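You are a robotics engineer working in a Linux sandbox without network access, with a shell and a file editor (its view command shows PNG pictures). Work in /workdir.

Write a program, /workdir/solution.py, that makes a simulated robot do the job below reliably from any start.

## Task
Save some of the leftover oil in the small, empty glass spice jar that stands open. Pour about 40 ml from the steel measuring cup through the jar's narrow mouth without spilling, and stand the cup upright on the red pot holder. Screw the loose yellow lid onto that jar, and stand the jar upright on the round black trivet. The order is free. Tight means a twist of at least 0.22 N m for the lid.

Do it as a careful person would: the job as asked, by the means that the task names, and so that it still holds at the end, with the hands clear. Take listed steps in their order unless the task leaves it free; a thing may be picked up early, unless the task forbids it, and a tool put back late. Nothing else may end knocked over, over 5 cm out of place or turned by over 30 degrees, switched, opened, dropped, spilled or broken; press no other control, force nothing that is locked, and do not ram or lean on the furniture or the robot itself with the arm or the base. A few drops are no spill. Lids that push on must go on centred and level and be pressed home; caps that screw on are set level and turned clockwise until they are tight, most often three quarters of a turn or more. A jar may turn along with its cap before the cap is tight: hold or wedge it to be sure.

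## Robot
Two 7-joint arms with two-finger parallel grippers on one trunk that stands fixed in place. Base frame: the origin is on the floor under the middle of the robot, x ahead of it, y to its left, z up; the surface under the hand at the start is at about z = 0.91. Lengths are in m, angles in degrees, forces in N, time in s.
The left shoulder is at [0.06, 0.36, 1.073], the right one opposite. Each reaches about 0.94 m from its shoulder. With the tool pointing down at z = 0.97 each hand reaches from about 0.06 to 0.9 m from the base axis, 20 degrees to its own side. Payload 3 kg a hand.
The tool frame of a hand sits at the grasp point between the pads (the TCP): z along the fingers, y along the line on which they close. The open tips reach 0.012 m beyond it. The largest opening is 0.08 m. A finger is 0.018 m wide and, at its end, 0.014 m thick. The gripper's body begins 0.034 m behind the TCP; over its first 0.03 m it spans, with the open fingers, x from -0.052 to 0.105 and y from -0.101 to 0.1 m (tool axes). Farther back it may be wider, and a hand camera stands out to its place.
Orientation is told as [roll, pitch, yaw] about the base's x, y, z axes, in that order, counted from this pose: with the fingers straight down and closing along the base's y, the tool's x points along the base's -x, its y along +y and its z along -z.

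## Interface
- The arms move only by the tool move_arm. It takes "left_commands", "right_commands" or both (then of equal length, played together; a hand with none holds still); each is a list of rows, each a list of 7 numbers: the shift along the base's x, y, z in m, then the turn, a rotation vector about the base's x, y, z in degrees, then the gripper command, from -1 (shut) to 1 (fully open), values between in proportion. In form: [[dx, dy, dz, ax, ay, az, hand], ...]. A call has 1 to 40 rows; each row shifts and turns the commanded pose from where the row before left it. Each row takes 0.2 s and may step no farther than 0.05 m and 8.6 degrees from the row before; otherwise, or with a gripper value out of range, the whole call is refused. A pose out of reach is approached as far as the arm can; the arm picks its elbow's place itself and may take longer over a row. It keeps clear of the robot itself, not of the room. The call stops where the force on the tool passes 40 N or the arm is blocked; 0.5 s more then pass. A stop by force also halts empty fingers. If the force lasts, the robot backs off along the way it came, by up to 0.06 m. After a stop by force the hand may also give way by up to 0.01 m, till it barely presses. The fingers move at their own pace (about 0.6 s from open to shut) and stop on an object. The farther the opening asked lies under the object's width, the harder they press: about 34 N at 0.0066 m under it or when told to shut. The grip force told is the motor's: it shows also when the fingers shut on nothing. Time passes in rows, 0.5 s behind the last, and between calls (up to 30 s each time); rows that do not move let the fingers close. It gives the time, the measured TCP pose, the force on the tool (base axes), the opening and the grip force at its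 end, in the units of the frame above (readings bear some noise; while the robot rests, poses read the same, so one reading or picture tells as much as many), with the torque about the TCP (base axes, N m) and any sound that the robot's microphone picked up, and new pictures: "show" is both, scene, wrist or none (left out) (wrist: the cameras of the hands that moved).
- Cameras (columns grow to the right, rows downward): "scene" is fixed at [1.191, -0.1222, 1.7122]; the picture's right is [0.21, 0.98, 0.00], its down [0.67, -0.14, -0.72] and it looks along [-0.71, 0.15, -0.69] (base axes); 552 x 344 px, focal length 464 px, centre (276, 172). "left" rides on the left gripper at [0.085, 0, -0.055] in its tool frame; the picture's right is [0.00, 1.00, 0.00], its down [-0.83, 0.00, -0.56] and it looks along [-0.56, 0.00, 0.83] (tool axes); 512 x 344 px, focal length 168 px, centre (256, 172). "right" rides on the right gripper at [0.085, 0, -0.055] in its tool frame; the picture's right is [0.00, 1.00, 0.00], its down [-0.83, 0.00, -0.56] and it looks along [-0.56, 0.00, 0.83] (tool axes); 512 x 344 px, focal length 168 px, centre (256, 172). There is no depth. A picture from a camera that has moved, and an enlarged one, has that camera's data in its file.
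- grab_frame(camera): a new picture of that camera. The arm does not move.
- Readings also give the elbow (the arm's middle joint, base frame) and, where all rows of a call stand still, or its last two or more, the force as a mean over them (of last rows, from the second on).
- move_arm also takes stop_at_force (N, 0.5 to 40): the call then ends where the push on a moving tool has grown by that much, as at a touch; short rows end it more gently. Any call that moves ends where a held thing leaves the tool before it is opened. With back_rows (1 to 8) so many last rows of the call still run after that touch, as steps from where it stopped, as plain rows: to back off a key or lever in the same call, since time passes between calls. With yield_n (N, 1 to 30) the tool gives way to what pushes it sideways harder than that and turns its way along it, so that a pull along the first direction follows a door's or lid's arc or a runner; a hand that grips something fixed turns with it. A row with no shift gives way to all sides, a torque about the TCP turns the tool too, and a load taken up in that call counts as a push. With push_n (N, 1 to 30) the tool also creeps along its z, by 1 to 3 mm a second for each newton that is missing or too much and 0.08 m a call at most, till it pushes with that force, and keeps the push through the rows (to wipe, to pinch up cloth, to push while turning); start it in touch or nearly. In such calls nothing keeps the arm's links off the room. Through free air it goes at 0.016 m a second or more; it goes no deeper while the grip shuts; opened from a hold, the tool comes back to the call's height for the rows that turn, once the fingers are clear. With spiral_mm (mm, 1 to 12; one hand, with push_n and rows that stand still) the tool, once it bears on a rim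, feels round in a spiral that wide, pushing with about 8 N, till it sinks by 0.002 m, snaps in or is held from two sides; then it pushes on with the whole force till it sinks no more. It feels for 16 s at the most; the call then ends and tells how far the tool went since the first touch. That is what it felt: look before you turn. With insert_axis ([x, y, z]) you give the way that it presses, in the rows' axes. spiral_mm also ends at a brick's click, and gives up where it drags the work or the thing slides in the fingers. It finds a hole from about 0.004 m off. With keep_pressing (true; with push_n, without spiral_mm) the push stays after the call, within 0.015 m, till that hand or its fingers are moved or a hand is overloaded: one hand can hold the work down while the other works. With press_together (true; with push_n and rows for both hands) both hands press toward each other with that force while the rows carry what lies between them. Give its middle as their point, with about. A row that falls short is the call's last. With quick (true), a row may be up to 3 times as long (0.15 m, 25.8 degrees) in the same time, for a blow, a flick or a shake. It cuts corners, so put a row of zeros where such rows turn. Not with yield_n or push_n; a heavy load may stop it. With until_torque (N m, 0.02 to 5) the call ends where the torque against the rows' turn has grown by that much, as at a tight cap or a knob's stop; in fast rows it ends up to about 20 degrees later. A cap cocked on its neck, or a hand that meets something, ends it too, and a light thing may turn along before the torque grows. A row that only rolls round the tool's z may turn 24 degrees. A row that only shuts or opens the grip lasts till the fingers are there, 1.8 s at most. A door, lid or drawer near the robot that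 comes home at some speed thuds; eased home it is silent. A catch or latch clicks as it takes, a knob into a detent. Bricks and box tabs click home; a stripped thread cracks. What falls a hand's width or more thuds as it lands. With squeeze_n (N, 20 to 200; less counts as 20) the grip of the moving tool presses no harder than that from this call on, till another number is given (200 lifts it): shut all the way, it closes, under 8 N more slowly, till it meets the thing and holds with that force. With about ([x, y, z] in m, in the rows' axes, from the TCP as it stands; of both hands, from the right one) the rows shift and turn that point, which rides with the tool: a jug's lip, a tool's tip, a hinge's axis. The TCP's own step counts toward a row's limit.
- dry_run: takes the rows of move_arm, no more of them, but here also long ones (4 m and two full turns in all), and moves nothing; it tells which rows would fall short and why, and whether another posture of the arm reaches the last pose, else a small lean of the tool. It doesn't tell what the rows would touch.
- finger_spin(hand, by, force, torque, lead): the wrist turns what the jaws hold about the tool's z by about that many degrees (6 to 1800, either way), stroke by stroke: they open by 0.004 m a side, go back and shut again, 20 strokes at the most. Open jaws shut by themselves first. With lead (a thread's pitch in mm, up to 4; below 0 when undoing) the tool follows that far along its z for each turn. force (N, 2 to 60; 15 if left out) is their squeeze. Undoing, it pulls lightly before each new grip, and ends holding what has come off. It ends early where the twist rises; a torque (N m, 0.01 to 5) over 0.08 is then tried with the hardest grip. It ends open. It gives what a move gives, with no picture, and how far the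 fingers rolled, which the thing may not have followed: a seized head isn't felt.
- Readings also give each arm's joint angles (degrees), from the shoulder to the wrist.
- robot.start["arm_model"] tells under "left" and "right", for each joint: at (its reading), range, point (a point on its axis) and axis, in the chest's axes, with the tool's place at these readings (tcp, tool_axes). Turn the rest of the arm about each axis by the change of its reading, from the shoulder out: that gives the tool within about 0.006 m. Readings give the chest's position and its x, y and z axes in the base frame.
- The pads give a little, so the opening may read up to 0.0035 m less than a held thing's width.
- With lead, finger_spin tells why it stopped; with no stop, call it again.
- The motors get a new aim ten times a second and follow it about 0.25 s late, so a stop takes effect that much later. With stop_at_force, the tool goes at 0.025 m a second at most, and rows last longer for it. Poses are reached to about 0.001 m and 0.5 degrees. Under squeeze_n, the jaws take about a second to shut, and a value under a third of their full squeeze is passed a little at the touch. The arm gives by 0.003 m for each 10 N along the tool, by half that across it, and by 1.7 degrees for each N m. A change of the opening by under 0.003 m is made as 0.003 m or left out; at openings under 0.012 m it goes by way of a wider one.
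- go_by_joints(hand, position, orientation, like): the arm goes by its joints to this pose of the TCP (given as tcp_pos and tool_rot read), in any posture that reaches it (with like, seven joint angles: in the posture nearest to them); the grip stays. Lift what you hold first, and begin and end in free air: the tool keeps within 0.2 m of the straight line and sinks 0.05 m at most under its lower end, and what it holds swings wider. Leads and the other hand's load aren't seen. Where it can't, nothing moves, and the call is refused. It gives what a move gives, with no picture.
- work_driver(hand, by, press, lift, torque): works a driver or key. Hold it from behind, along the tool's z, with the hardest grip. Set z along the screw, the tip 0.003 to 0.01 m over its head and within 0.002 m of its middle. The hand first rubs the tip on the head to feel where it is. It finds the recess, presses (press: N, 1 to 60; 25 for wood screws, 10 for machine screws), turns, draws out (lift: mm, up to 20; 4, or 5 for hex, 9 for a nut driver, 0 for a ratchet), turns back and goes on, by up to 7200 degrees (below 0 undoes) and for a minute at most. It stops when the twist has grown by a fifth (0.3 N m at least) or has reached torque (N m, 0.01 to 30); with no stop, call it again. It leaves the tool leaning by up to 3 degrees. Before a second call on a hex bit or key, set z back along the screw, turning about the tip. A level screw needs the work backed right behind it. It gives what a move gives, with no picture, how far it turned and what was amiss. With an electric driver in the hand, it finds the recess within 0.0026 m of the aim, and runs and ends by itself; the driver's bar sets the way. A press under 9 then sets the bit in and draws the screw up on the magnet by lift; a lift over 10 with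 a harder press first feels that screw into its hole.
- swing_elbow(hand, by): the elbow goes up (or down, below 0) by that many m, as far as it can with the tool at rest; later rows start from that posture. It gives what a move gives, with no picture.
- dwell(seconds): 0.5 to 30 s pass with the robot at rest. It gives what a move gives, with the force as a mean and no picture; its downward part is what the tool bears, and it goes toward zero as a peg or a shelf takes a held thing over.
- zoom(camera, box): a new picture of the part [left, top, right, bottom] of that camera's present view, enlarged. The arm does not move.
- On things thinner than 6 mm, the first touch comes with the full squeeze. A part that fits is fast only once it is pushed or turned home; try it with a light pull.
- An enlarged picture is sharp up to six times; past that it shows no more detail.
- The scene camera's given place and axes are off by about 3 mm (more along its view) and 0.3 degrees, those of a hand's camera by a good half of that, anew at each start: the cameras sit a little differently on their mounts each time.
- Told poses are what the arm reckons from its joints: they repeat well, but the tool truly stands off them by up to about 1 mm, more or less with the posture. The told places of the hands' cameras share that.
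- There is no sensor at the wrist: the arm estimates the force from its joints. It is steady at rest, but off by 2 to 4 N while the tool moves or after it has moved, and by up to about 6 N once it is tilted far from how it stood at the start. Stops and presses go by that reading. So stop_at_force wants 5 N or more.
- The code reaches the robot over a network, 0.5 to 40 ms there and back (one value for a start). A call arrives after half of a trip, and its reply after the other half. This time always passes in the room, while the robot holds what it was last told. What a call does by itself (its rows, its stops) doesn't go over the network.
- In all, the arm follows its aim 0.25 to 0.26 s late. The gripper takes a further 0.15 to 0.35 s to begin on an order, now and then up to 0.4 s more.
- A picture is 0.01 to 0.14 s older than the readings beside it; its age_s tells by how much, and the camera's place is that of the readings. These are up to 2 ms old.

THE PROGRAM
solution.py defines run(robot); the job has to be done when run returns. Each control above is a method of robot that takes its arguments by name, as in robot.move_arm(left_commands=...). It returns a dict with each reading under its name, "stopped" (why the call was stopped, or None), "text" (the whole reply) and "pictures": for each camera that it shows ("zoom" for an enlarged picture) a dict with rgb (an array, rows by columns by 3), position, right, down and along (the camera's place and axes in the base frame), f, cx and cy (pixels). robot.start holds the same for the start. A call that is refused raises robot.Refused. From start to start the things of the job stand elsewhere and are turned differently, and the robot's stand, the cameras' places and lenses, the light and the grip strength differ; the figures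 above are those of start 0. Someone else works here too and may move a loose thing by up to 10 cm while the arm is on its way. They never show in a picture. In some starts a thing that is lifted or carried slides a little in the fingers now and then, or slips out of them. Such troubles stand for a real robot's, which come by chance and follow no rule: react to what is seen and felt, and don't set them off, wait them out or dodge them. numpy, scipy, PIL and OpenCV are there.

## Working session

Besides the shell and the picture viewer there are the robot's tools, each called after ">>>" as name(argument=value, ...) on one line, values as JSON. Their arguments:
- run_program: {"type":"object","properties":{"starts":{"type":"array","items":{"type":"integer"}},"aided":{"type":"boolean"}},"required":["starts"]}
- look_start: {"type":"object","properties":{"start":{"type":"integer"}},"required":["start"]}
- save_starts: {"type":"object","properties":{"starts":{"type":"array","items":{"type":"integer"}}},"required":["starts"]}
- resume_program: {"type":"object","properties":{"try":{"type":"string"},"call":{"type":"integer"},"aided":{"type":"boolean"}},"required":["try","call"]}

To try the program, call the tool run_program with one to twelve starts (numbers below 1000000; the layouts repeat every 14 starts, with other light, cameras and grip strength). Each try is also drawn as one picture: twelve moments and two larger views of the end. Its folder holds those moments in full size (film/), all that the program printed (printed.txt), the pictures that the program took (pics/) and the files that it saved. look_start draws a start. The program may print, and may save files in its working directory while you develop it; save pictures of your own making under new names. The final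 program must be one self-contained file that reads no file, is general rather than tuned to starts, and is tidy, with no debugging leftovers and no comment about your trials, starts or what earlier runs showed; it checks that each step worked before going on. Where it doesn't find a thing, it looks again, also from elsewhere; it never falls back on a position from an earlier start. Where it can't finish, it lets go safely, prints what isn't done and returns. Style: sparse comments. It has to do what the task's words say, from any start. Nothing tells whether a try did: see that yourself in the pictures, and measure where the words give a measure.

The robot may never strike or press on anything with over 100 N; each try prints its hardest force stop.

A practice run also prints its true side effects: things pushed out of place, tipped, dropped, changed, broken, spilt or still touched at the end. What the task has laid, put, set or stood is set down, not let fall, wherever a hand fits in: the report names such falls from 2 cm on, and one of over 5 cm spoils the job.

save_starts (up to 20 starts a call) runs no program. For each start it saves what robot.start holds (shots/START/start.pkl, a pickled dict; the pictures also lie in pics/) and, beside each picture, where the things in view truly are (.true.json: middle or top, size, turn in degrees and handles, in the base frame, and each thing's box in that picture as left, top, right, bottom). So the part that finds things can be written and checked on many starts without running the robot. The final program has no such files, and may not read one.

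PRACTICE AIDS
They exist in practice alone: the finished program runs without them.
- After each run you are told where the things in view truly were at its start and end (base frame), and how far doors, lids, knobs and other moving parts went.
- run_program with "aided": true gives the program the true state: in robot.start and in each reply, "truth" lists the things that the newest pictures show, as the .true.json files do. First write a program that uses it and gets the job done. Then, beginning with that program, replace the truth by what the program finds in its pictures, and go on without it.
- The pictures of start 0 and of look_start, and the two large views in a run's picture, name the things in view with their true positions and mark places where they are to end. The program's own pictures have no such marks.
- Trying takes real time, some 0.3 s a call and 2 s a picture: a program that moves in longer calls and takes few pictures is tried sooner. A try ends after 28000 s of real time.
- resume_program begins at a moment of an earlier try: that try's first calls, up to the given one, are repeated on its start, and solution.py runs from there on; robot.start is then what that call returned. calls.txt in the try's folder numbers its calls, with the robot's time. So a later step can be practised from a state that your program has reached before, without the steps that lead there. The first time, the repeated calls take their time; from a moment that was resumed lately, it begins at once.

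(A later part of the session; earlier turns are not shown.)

```bash
cd /workdir; wc -l dev/parts/*; cat dev/parts/10_base.py dev/parts/50_arm.py
```

```text
   72 dev/parts/10_base.py
   93 dev/parts/20_view.py
   99 dev/parts/30_survey.py
   89 dev/parts/40_fits.py
   77 dev/parts/45_oil.py
  200 dev/parts/50_arm.py
   86 dev/parts/60_bench.py
  413 dev/parts/70_job.py
 1129 total
"""Pour 40 ml of oil into the spice jar, cap the jar and put cup and jar in their places.

The right hand works the cup and later holds the jar; the left hand works jar and lid.
Lengths are in m, angles in degrees, volumes in ml.
"""
from contextlib import suppress

import cv2
import numpy as np
from scipy.optimize import brentq, minimize
from scipy.spatial.transform import Rotation

TABLE = 0.91
CLEAR_HEIGHT = 0.17
UP = np.array([0.0, 0.0, 1.0])

SHOULDER = {"left": np.array([0.06, 0.36]), "right": np.array([0.06, -0.36])}
FINGERS_DOWN = np.diag([-1.0, 1.0, -1.0])
CAMERA_PLACE = np.array([0.085, 0.0, -0.055])
CAMERA_AXES = np.array([[0.0, 1.0, 0.0], [-0.8269, 0.0, -0.5623], [-0.5623, 0.0, 0.8269]])

CUP_RIM_R, CUP_RIM_Z = 0.0399, 0.051
CUP_MOUTH_R, CUP_FLOOR_R, CUP_DEPTH = 0.038, 0.036, 0.05
HANDLE_WIDTH, HANDLE_Z = 0.017, 0.05
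JAR_R, JAR_SHOULDER_Z, JAR_TOP_Z = 0.0213, 0.07, 0.1
JAR_BORE_R, JAR_FLOOR_Z = 0.018, 0.0025
LID_R, LID_Z, NECK_R = 0.0193, 0.018, 0.0168
CAP_Z = 0.086
TRIVET_R, TRIVET_Z = 0.09, 0.018
PAD_R, PAD_Z = 0.125, 0.012

CUP_GRIP, CUP_GRIP_Z = 0.054, 0.049
NECK_GRIP_Z, NECK_WIDTH = 0.092, 0.0345
LID_GRIP_Z, LID_WIDTH = 0.0145, 0.0383
BODY_GRIP_Z, BODY_WIDTH = 0.028, 0.0413

PORTION, LEAST_PORTION = 39.5, 34.5
RUN_OFF = 0.0008  # how far under the lip the oil comes to rest
TWIST, LEAST_TWIST = 0.48, 0.35  # N m, with room for the error of the torque readings
GENTLY = {"step": 0.012, "swing": 3.5}
VICE, VICE_YAW = np.array([0.56, 0.15, 1.13]), 95.0  # where both hands meet to tighten the lid


class Trouble(Exception):
    """A step that cannot be finished."""


def turn(axis, degrees):
    return Rotation.from_rotvec(np.radians(degrees) * np.asarray(axis, float)).as_matrix()


def heading(degrees):
    a = np.radians(degrees)
    return np.stack([np.cos(a), np.sin(a), np.zeros_like(a)], -1)


def bearing(vector):
    return float(np.degrees(np.arctan2(vector[1], vector[0])))


def wrap(degrees):
    return (degrees + 180) % 360 - 180


def above(xy, height):
    return np.array([xy[0], xy[1], TABLE + height])


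def apart(a, b):
    return float(np.hypot(a[0] - b[0], a[1] - b[1]))




# ---------------------------------------------------------------- arms

def orientation(yaw, lean=(0, 0, 0)):
    """Fingers down, turned by yaw, then leant by a level rotation vector."""
    return turn(lean, 1) @ turn(UP, yaw) @ FINGERS_DOWN


def lean_toward(direction, degrees):
    """The lean that swings the finger tips toward a level direction."""
    return degrees * heading(direction - 90.0)


def rows_between(poses, grip):
    """Rows through poses; the robot takes them to 0.1 mm and 0.01 degrees, so remainders are carried on."""
    (place, frame), rows = poses[0], []
    for next_place, next_frame in poses[1:]:
        step = np.round(next_place - place, 4)
        swing = np.round(Rotation.from_matrix(next_frame @ frame.T).as_rotvec(degrees=True), 2)
        place, frame = place + step, turn(swing, 1) @ frame
        rows.append([*step.tolist(), *swing.tolist(), grip])
    return rows


def hand_gap(place, yaw, point):
    """How far a point lies outside the plan of the hand's body."""
    x, y = (orientation(yaw).T @ (above(point, 0) - above(place, 0)))[:2]
    return float(np.hypot(max(0, -0.052 - x, x - 0.105), max(0, abs(y) - 0.101)))


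class Arm:
    def __init__(self, robot, side, readings):
        self.robot, self.side, self.readings = robot, side, readings
        self.sign = 1 if side == "left" else -1
        self.grip = 1.0
        self.mount = CAMERA_PLACE
        self.white = (160.0, 160.0, 160.0)

    def read(self, name):
        return np.array(self.readings[f"{self.side}_{name}"])

    @property
    def place(self):
        return self.read("tcp_pos")

    @property
    def frame(self):
        return Rotation.from_euler("xyz", self.read("tool_rot"), degrees=True).as_matrix() @ FINGERS_DOWN

    @property
    def lean(self):
        along = self.frame[:, 2]
        return lean_toward(bearing(along), np.degrees(np.arccos(np.clip(-along[2], -1, 1))))

    @property
    def yaw(self):
        """Counted through whole turns, as the last joint stands."""
        twist = bearing(-(turn(self.lean, -1) @ self.frame)[:, 0])
        rough = self.outward(self.place) + self.sign * self.read("joint angles")[6]
        return rough + wrap(twist - rough)

    def outward(self, place):
        return bearing(place[:2] - SHOULDER[self.side])

    def middle_yaw(self, place):
        return self.outward(place) - 45 * self.sign

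    def easy_yaw(self, place):
        return float(np.clip(self.yaw, self.middle_yaw(place) - 115, self.middle_yaw(place) + 115))

    def reach(self, place):
        return apart(place, SHOULDER[self.side])

    def call(self, control, **arguments):
        try:
            reply = getattr(self.robot, control)(**arguments)
        except self.robot.Refused as refusal:
            raise Trouble(f"{control} was refused: {refusal}") from refusal
        self.readings.update(reply)
        return reply

    def play(self, rows, **options):
        for first in range(0, len(rows), 40):
            reply = self.call("move_arm", **{f"{self.side}_commands": rows[first:first + 40]}, **options)
            if reply["stopped"]:
                break
        return reply

    def route(self, goals, step, swing):
        """Poses from here through goals of (place, yaw, lean), no more than a step and a swing apart."""
        now = (self.place, self.yaw, self.lean)
        poses = [(self.place, self.frame)]
        for goal in goals:
            change = [np.asarray(b, float) - a for a, b in zip(now, goal)]
            turning = np.hypot(change[1], np.linalg.norm(change[2]))
            count = int(max(1, np.ceil(np.linalg.norm(change[0]) / step), np.ceil(turning / swing)))
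            for share in np.arange(1, count + 1) / count:
                place, yaw, lean = (a + share * d for a, d in zip(now, change))
                poses.append((place, orientation(yaw, lean)))
            now = [np.asarray(b, float) for b in goal]
        return poses

    def follow(self, poses):
        """Ease into the first of the poses, then go through them."""
        place, frame = poses[0]
        swing = Rotation.from_matrix(frame @ self.frame.T).as_rotvec(degrees=True)
        lead_in = [(self.place + share * (place - self.place), turn(swing, share) @ self.frame) for share in np.arange(4) / 4]
        return self.play(rows_between(lead_in + poses, self.grip))

    def go(self, place=None, yaw=None, lean=(0, 0, 0), step=0.035, swing=7.0, **options):
        goal = (self.place if place is None else place, self.yaw if yaw is None else yaw, lean)
        return self.play(rows_between(self.route([goal], step, swing), self.grip), **options)

    def move(self, place=None, yaw=None, lean=(0, 0, 0), **options):
        """A move through free air that has to arrive."""
        place, yaw = self.place if place is None else place, self.yaw if yaw is None else yaw
        for _ in range(3):
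            if self.go(place, yaw, lean, **options)["stopped"]:
                break
            if np.linalg.norm(self.place - place) < 0.002:
                return
        if np.linalg.norm(self.place - place) > 0.006 or abs(self.yaw - yaw) > 3:
            raise Trouble(f"the {self.side} hand did not get where it should")

    def travel(self, place, yaw, lean=(0, 0, 0), **options):
        """Up, across and down, over everything on the counter."""
        if self.place[2] < TABLE + CLEAR_HEIGHT - 0.005:
            self.move(above(self.place, CLEAR_HEIGHT), lean=self.lean, **options)
        if place[2] < TABLE + CLEAR_HEIGHT:
            self.move(above(place, CLEAR_HEIGHT), yaw, lean, **options)
        self.move(place, yaw, lean, **options)

    def park(self):
        place = np.array([0.33, 0.52 * self.sign, 1.3])
        if np.linalg.norm(self.place - place) > 0.02:
            self.travel(place, self.easy_yaw(place))

    def hover(self, point, height, nadir=False):
        """Stand over a point with the fingers or, for nadir, with the camera."""
        yaw = self.outward(point) - 160 * self.sign if nadir and self.reach(point) > 0.6 else self.easy_yaw(point)
        place = point + height * UP + nadir * CAMERA_PLACE[0] * heading(yaw)
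        self.travel(place - max(0, self.reach(place) - 0.7) * heading(self.outward(place)), yaw)

    def lower(self, z, force=7):
        """Down to z or to a touch; True if nothing was touched."""
        return not self.shift((z - self.place[2]) * UP, step=0.005, stop_at_force=force)["stopped"]

    def roll(self, degrees, step, **options):
        count = int(np.ceil(abs(degrees) / step))
        return self.play([[0, 0, 0, 0, 0, float(degrees / count), self.grip]] * count, **options)

    def shift(self, by, step=0.01, **options):
        count = int(max(1, np.ceil(np.linalg.norm(by) / step)))
        poses = [(place, FINGERS_DOWN) for place in np.linspace(np.zeros(3), by, count + 1)]
        return self.play(rows_between(poses, self.grip), **options)

    def open_to(self, opening):
        self.grip = float(np.clip(opening / 0.04 - 1, -1, 1))
        self.shift(np.zeros(3))
        return float(self.read("width"))

    def release(self):
        self.open_to(0.08)
        if self.place[2] < TABLE + CLEAR_HEIGHT:
            self.shift(-0.05 * self.frame[:, 2])

    def holds(self, width):
        return self.grip < 0 and abs(float(self.read("width")) - width) < 0.003

    def view_of(self, picture):
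        axes = np.array([picture["right"], picture["down"], picture["along"]])
        return View(picture, self.place + axes.T @ CAMERA_AXES @ self.mount, self.white)

    def picture(self, camera):
        return self.call("grab_frame", camera=camera)["pictures"][camera]

    def look(self, point=None, radius=None):
        """A picture; given a point, enlarged to show that radius around it."""
        self.call("dwell", seconds=0.5)
        if point is None:
            return self.view_of(self.picture(self.side))
        seen = CAMERA_AXES @ (self.frame.T @ (point - self.place) - self.mount)
        corners = seen + radius * heading(np.arange(0, 360, 30.0)) @ self.frame @ CAMERA_AXES.T
        lens = self.robot.start["pictures"][self.side]
        size = np.array(lens["rgb"].shape[1::-1])
        uv = [lens["cx"], lens["cy"]] + lens["f"] * corners[:, :2] / np.maximum(corners[:, 2:], 0.01)
        half = np.clip(np.ptp(uv, axis=0) / 2, size / 12, size / 2)
        middle = np.clip((uv.min(0) + uv.max(0)) / 2, half, size - half)
        box = np.clip([*(middle - half), *(middle + half)], 0, [*size, *size])
        return self.view_of(self.call("zoom", camera=self.side, box=box.tolist())["pictures"]["zoom"])

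    def calibrate(self):
        self.call("dwell", seconds=0.5)
        picture = self.picture(self.side)
        self.mount = CAMERA_PLACE + camera_offset(picture, float(self.read("width")))
        self.white = counter_colour(picture)
        return self.view_of(picture).hide_hand()
```

```bash
cd /workdir; cat dev/parts/70_job.py
```

```text
# ---------------------------------------------------------------- the job

def require(condition, trouble):
    if not condition:
        raise Trouble(trouble)


class Job(Bench):
    def __init__(self, robot):
        super().__init__(robot)
        self.in_jar = 0.0
        self.capped = False
        self.rim, self.droop = None, 0.0
        self.tilt, self.pour_yaw = 0.0, 0.0

    # ---- room for the work

    def cup_grip(self):
        return self.where["cup"] + CUP_GRIP * heading(self.handle) + CUP_GRIP_Z * UP

    def low_things(self):
        """Discs of (middle, radius, height) for what is in the jar's way."""
        cup = [(self.where["cup"] + along * heading(self.handle), radius, CUP_RIM_Z + PAD_Z)
               for along, radius in ((0, CUP_RIM_R), (0.06, 0.015), (0.085, 0.015), (0.11, 0.018))]
        return cup + [(self.where["trivet"], TRIVET_R, TRIVET_Z), (self.where["pad"], PAD_R, PAD_Z),
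                      (self.where["lid"], LID_R, LID_Z)]

    def suits_jar(self, spot, margin=0.0):
        """Whether all that is left to do can be done with the jar there."""
        reach = self.right.reach(spot) + margin
        pourable = reach < 0.69 or (reach < 0.84 and spot[0] - margin > 0.62)
        clear_of_cup = hand_gap(self.cup_grip(), self.handle, spot) > JAR_R + 0.012 + margin
        return (self.left.reach(spot) + margin < 0.745 and apart(spot, self.where["lid"]) > 0.086 + margin
                and (self.in_jar > LEAST_PORTION or (pourable and clear_of_cup)))

    def free_spot(self):
        """A good place for the jar, by a short and low way, and how high it has to be lifted for it."""
        middles, radii, heights = map(np.array, zip(*self.low_things()))
        choices = []
        for xy in np.mgrid[0.51:0.72:0.01, -0.15:0.26:0.01].reshape(2, -1).T:
            way = np.linspace(self.where["jar"], above(xy, 0), 40)
            gaps = np.linalg.norm((way[:, None] - middles)[..., :2], axis=-1) - radii - JAR_R
            if gaps[-1].min() > 0.03 and self.suits_jar(way[-1], 0.025):
                lift = 0.006 + heights[gaps.min(0) < 0.012].max(initial=0)
                choices.append((apart(way[0], xy) + 6 * lift, way[-1], lift))
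        require(choices, "there is no room for the jar")
        return min(choices, key=lambda choice: choice[0])[1:]

    def take_jar(self):
        arm, foot = self.left, self.where["jar"]
        outward = arm.outward(foot)
        slant = np.clip((arm.reach(foot) - 0.72) * 220, 0, 40)
        yaw, lean = outward - 180 if slant else arm.easy_yaw(foot), lean_toward(outward, slant)
        back = -orientation(yaw, lean)[:, 2]
        arm.travel(foot + NECK_GRIP_Z * UP + 0.09 * back, yaw, lean)
        for distance in (0.04, 0.0):
            quality, foot = fit_jar(arm.look(foot + 0.085 * UP, 0.05), foot)
            require(quality > 0.45, "the jar is not where it was")
            reply = arm.go(foot + NECK_GRIP_Z * UP + distance * back, yaw, lean, step=0.005, stop_at_force=7)
            require(not reply["stopped"], "the hand met something on its way to the jar")
        arm.open_to(0)
        require(arm.holds(NECK_WIDTH), "the jar was not gripped")

    def make_room(self):
        """Move the jar, if it stands badly for the work."""
        arm = self.left
        if self.suits_jar(self.where["jar"]):
            return
        self.find(arm, "jar")
        spot, lift = self.free_spot()
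        self.take_jar()
        arm.shift((TABLE + NECK_GRIP_Z + lift - arm.place[2]) * UP, step=0.003)
        if arm.holds(NECK_WIDTH):
            arm.go(spot + (NECK_GRIP_Z + lift) * UP, lean=arm.lean, step=0.008, stop_at_force=10)
        self.where["jar"] = above(arm.place, 0)
        arm.lower(TABLE + NECK_GRIP_Z - 0.004, force=5)
        arm.release()
        require(self.suits_jar(self.find(arm, "jar")), "the jar stands badly for the work")

    # ---- cup and oil

    def take_cup(self):
        arm = self.right
        self.left.park()
        arm.open_to(0.05)
        middle = arm.middle_yaw(self.cup_grip())
        yaw = middle + wrap(self.handle - middle)
        arm.travel(above(self.cup_grip(), CLEAR_HEIGHT), yaw)
        for height in (0.036, 0.0):
            view = arm.look(self.cup_grip(), 0.12)
            quality, foot = fit_cup(view, self.where["cup"], 0.03)
            require(quality > 0.65, "the cup is not where it was")
            self.note_cup(view, foot)
            require(abs(wrap(self.handle - yaw)) < 20 and self.suits_jar(self.where["jar"]), "the cup has moved")
            yaw += wrap(self.handle - yaw)
            arm.move(above(self.cup_grip(), arm.place[2] - TABLE), yaw)
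            require(arm.lower(self.cup_grip()[2] + height), "the hand met something on its way to the cup")
        quality, foot = fit_cup(arm.look(), self.where["cup"], 0.01)
        require(quality > 0.6 and apart(foot, self.where["cup"]) < 0.005, "the cup has moved")
        arm.open_to(0)
        require(arm.holds(HANDLE_WIDTH), "the cup's handle was not gripped")
        self.rim, self.droop = arm.frame.T @ (foot + CUP_RIM_Z * UP - arm.place), 0.0
        arm.move(above(arm.place, CLEAR_HEIGHT), **GENTLY)
        self.see_held_cup()

    def see_held_cup(self):
        arm = self.right
        view = arm.look()
        require(arm.holds(HANDLE_WIDTH), "the cup slipped out of the hand")
        quality, rim, droop = fit_held_cup(view, arm.place, arm.frame)
        require(quality > 0.55, "the cup does not sit well in the hand")
        self.rim, self.droop = rim, droop
        return view

    def pour_pose(self, tilt):
        """The tool's pose that tilts the cup sideways with its lip just over the jar's mouth."""
        ahead = self.pour_yaw + 90
        frame = orientation(self.pour_yaw, lean_toward(ahead, tilt)) @ turn([0, 1, 0], self.droop)
        gap = min(0.065, 0.005 + 0.014 / np.tan(np.radians(max(tilt, 1))))
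        lip = self.where["jar"] + (JAR_TOP_Z + gap) * UP + 0.003 * heading(ahead)
        return lip - frame @ (self.rim - [0, CUP_MOUTH_R + 0.001, 0]), frame

    def tip(self, tilt, pace):
        tilts = np.linspace(self.tilt, tilt, int(np.ceil(abs(tilt - self.tilt) / pace)) + 1)
        reply = self.right.follow([self.pour_pose(each) for each in tilts])
        self.tilt = tilt
        require(not reply["stopped"] and np.linalg.norm(self.right.place - self.pour_pose(tilt)[0]) < 0.004,
                "the cup could not be held over the jar")

    def watch_pour(self):
        """Correct the aim; the oil in the cup, or None if it cannot be made out."""
        arm = self.right
        view = self.see_held_cup()
        middle, axes = arm.place + arm.frame @ self.rim, arm.frame @ turn([0, -1, 0], self.droop)
        quality, volume = fit_cup_oil(view, middle, axes)
        if self.tilt > 30:
            seen, foot = fit_jar(view.hide(middle + (CUP_RIM_R + 0.002) * RING @ axes.T), self.where["jar"])
            require(seen > 0.5, "the jar is not under the cup")
            self.where["jar"] = foot
        return volume if quality > 0.22 else None

    def pour(self):
        """Measure the oil while it nears the lip, then tilt slowly to where the right rest stays in the cup."""
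        arm, jar, before = self.right, self.where["jar"], self.in_jar
        self.tilt, self.pour_yaw = 0.0, arm.outward(jar) + (-30 if arm.reach(jar) < 0.69 else 180)
        arm.travel(self.pour_pose(0)[0], self.pour_yaw, **GENTLY)
        self.see_held_cup()
        try:
            volumes, brim = [], 46.0
            while self.tilt < brim - 0.5:
                self.tip(min(max(self.tilt + 7, 11), brim), 1.5)
                volume = self.watch_pour()
                if volume is not None:
                    volumes.append(volume)
                    brim = tilt_keeping(np.median(volumes[-3:])) - 3
            require(volumes, "no oil was seen in the cup")
            full = np.median(volumes[-3:])
            last = tilt_keeping(full - (PORTION - before))
            for tilt in np.linspace(self.tilt, last, int(np.ceil((last - self.tilt) / 2.5)) + 1)[1:]:
                self.in_jar = before + max(0, full - oil_kept(tilt))
                self.tip(tilt, 0.07)
                self.watch_pour()
            arm.call("dwell", seconds=3)
        finally:
            self.level_cup()

    def level_cup(self):
        arm = self.right
        reached = min(self.tilt, float(np.linalg.norm(arm.lean)))
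        arm.follow([self.pour_pose(tilt) for tilt in np.r_[np.arange(reached, 0, -1.0), 0]])

    def gauge_jar(self):
        arm = self.left
        foot = self.find(arm, "jar")
        require(arm.lower(foot[2] + 0.1), "the hand met something beside the jar")
        quality, volume = fit_jar_oil(arm.look(foot + 0.05 * UP, 0.03), foot)
        if quality > 0.5 and volume < self.in_jar - 5:
            self.in_jar = volume

    def see_pad_from_afar(self):
        """The cup hides the pot holder from the hand that carries it."""
        view = View(self.right.picture("scene"), white=self.right.white)
        score, xy = candidates("pad", [view], near=self.where["pad"])[0]
        if score > 0.55 and apart(xy, self.where["pad"]) > 0.03:
            self.where["pad"] = above(xy, 0)
            return False
        return True

    def put_cup_down(self):
        arm = self.right
        for _ in range(3):
            yaw = 75.0
            lean = lean_toward(yaw + 180, self.droop)
            place = self.where["pad"] + (PAD_Z + CUP_RIM_Z) * UP - orientation(yaw, lean) @ self.rim
            arm.travel(above(place, CLEAR_HEIGHT), yaw, lean, **GENTLY)
            if self.see_pad_from_afar():
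                break
        self.where["cup"] = self.foot("cup", self.where["pad"])
        self.handle_votes[:] = 0
        arm.go(place + 0.025 * UP, yaw, lean, step=0.005, stop_at_force=6)
        with suppress(Trouble):
            self.see_held_cup()
        lean = lean_toward(yaw + 180, self.droop)
        place = self.where["cup"] + CUP_RIM_Z * UP - orientation(yaw, lean) @ self.rim
        arm.go(place - 0.001 * UP, yaw, lean, step=0.003, swing=1.5, stop_at_force=6)
        arm.release()

    def fill_jar(self):
        if self.in_jar < LEAST_PORTION:
            self.find(self.left, "jar")
            self.find(self.right, "cup")
            self.make_room()
            self.take_cup()
            self.pour()
            self.put_cup_down()
        self.gauge_jar()
        require(self.in_jar > LEAST_PORTION, "there is too little oil in the jar")

    def cup_is_on_pad(self):
        pad = self.find(self.right, "pad")
        return apart(self.find(self.right, "cup"), pad) < 0.035

    def stand_cup(self):
        if not self.cup_is_on_pad():
            self.make_room()
            self.take_cup()
            self.put_cup_down()
            require(self.cup_is_on_pad(), "the cup is not on the pot holder")

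    # ---- lid and jar

    def take_lid(self, name):
        arm, foot = self.left, self.where[name]
        yaws = arm.middle_yaw(foot) + np.arange(-155, 156, 5.0)
        room = [min(hand_gap(foot, yaw, self.where["jar"]), 0.07) for yaw in yaws]
        yaw = yaws[np.argmax(room - 1e-5 * abs(yaws - arm.easy_yaw(foot)))]
        arm.travel(foot + (LID_GRIP_Z + 0.1) * UP, yaw)
        for height in (0.035, 0.0):
            quality, foot = fit_lid(arm.look(foot + LID_Z * UP, 0.05), foot)
            require(quality > 0.45, "the lid is not where it was")
            self.where[name] = foot
            arm.move(above(foot, arm.place[2] - TABLE))
            require(arm.lower(foot[2] + LID_GRIP_Z + height), "the hand met something on its way to the lid")
        arm.open_to(0)
        require(arm.holds(LID_WIDTH), "the lid was not gripped")

    def see_held_lid(self):
        """The foot of the lid, in the tool's frame."""
        arm = self.left
        foot = arm.place - LID_GRIP_Z * UP
        view = arm.look(foot + LID_Z / 2 * UP, 0.04)
        require(arm.holds(LID_WIDTH), "the lid slipped out of the hand")
        quality, foot = fit_lid(view, foot, 0.01, axes=arm.frame.T[[0, 2]])
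        require(quality > 0.45, "the lid does not sit well in the hand")
        return arm.frame.T @ (foot - arm.place)

    def set_lid_on(self):
        """The fit is close, so the lid is tilted, hooked against the neck with its low edge, and then levelled."""
        arm, jar = self.left, self.where["jar"]
        yaw = arm.outward(jar) + 65
        arm.travel(jar + (JAR_TOP_Z + 0.025 + LID_GRIP_Z) * UP, yaw)
        held = self.see_held_lid()
        view = arm.look(jar + 0.08 * UP, 0.05)
        view.hide(arm.place + arm.frame @ held + (LID_R + 0.002) * RING + np.array([-0.001, LID_Z])[:, None, None] * UP)
        quality, jar = fit_jar(view, jar)
        require(quality > 0.55, "the jar is not under the lid")
        self.where["jar"] = jar

        def pose(outside, depth, tilt):
            lean = lean_toward(yaw + 180, tilt)
            edge = jar + (NECK_R + outside) * heading(yaw) + (JAR_TOP_Z - depth) * UP
            return edge - orientation(yaw, lean) @ (held - [NECK_R + 0.0004, 0, 0]), yaw, lean

        arm.move(*pose(0.004, -0.004, 15))
        for stage in ((0.004, 0.0033, 15), (-0.002, 0.0033, 15), (-0.002, 0.0033, 0), (0, 0.006, 0)):
            if arm.go(*pose(*stage), step=0.001, swing=1.5, stop_at_force=7)["stopped"]:
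                arm.shift(0.02 * UP)
                raise Trouble("the lid does not go over the jar's neck")
        seat = jar[2] + CAP_Z + held[2]
        require(not arm.lower(seat - 0.004, force=5) and arm.place[2] < seat + 0.005, "the lid does not seat")

    def start_thread(self):
        """Pressed down, the jar stays put while the lid is turned on far enough to carry it."""
        arm = self.left
        arm.play([[0, 0, 0, 0, 0, 0, arm.grip]] * 5, push_n=10)
        loose = arm.place[2]
        for _ in range(3):
            arm.roll(-240, 8, push_n=10)
            if arm.place[2] < loose - 0.001:
                self.capped = True
                self.where["cap"] = above(arm.place, self.where["jar"][2] - TABLE + CAP_Z)
                return
            arm.open_to(0.055)
            arm.roll(240, 16)
            arm.open_to(0)
        raise Trouble("the lid does not take the thread")

    def twist(self):
        return (self.left.read("torque")[2] - self.right.read("torque")[2]) / 2

    def tighten(self):
        """The right hand holds the jar's body from the side, below the left hand."""
        left, right = self.left, self.right
        first_yaw = VICE_YAW - 90
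        left.travel(VICE, first_yaw, **GENTLY)
        body = left.place + left.frame @ self.see_held_lid() + (BODY_GRIP_Z - CAP_Z) * UP
        along, level = heading(VICE_YAW), lean_toward(VICE_YAW, 90)
        way = [(body - 0.3 * along + 0.14 * UP, VICE_YAW, np.zeros(3)), (body - 0.16 * along + 0.05 * UP, VICE_YAW, level),
               (body - 0.06 * along, VICE_YAW, level)]
        right.travel(*way[0])
        try:
            for goal in way[1:]:
                right.move(*goal)
            require(not right.go(body, VICE_YAW, level, step=0.005, stop_at_force=8)["stopped"], "the hand met the jar")
            for _ in range(4):
                right.open_to(0)
                require(right.holds(BODY_WIDTH), "the jar's body was not gripped")
                if self.turn_until_tight(first_yaw - 200) > LEAST_TWIST:
                    return
                right.open_to(0.08)
                left.roll(first_yaw - left.yaw, 8)
            raise Trouble("the lid does not get tight")
        finally:
            right.open_to(0.08)
            for goal in way[::-1]:
                right.go(*goal)

    def turn_until_tight(self, last_yaw):
        slack, twist = self.twist(), 0.0
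        for _ in range(15):
            if twist > TWIST or self.left.yaw < last_yaw + 5:
                break
            self.left.roll(-min(40, self.left.yaw - last_yaw), 1, until_torque=max(TWIST - twist, 0.12))
            twist = self.twist() - slack
        return twist

    def cap_jar(self):
        if self.capped:
            self.find(self.left, "cap")
            self.take_lid("cap")
        else:
            self.find(self.left, "jar")
            self.find(self.left, "lid")
            self.make_room()
            self.take_lid("lid")
            self.set_lid_on()
            self.start_thread()
        self.tighten()

    def jar_is_on_trivet(self):
        trivet = self.find(self.left, "trivet")
        return apart(self.find(self.left, "cap"), trivet) < 0.045

    def stand_jar(self):
        arm = self.left
        if not arm.holds(LID_WIDTH):
            if self.jar_is_on_trivet():
                return
            self.take_lid("cap")
        trivet = self.find(arm, "trivet")
        spot = trivet - np.clip(arm.reach(trivet) - 0.73, 0, 0.035) * heading(arm.outward(trivet))
        arm.travel(spot + (TRIVET_Z + CAP_Z + LID_GRIP_Z + 0.03) * UP, arm.yaw, **GENTLY)
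        score, xy = candidates("trivet", [arm.look().hide_hand()], near=trivet)[0]
        require(score > 0.3 and apart(xy, trivet) < 0.015, "the trivet has moved")
        rest = TABLE + TRIVET_Z + CAP_Z + self.see_held_lid()[2]
        require(not arm.lower(rest - 0.005, force=5), "the trivet is not under the jar")
        self.where["cap"] = above(arm.place, TRIVET_Z + CAP_Z)
        arm.release()
        require(self.jar_is_on_trivet(), "the jar is not on the trivet")

    # ---- trouble

    def put_lid_back(self):
        """Set down what the left hand holds by the lid, where it was taken from."""
        arm = self.left
        foot = self.where["cap" if self.capped else "lid"]
        arm.travel(foot + (LID_GRIP_Z + 0.02) * UP, arm.easy_yaw(foot), **GENTLY)
        arm.lower(foot[2] + LID_GRIP_Z - 0.005, force=5)

    def let_go(self):
        if self.right.holds(HANDLE_WIDTH):
            self.put_cup_down()
        if self.left.holds(LID_WIDTH):
            self.put_lid_back()
        for arm in (self.right, self.left):
            arm.release()
            arm.park()

    def attempt(self, step):
        for _ in range(5):
            try:
                step()
                return True
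            except Trouble as trouble:
                print(f"Trying again: {trouble}.")
                self.let_go()
        return False


def run(robot):
    job = Job(robot)
    steps = [("looking over the counter", job.survey), ("pouring the oil", job.fill_jar),
             ("standing the cup on the pot holder", job.stand_cup), ("screwing the lid on", job.cap_jar),
             ("standing the jar on the trivet", job.stand_jar)]
    try:
        while steps and job.attempt(steps[0][1]):
            del steps[0]
        job.let_go()
    except Trouble as trouble:
        print(f"Stopped: {trouble}.")
    print("Not done: " + ", ".join(name for name, _ in steps) + "." if steps else "Done.")
```

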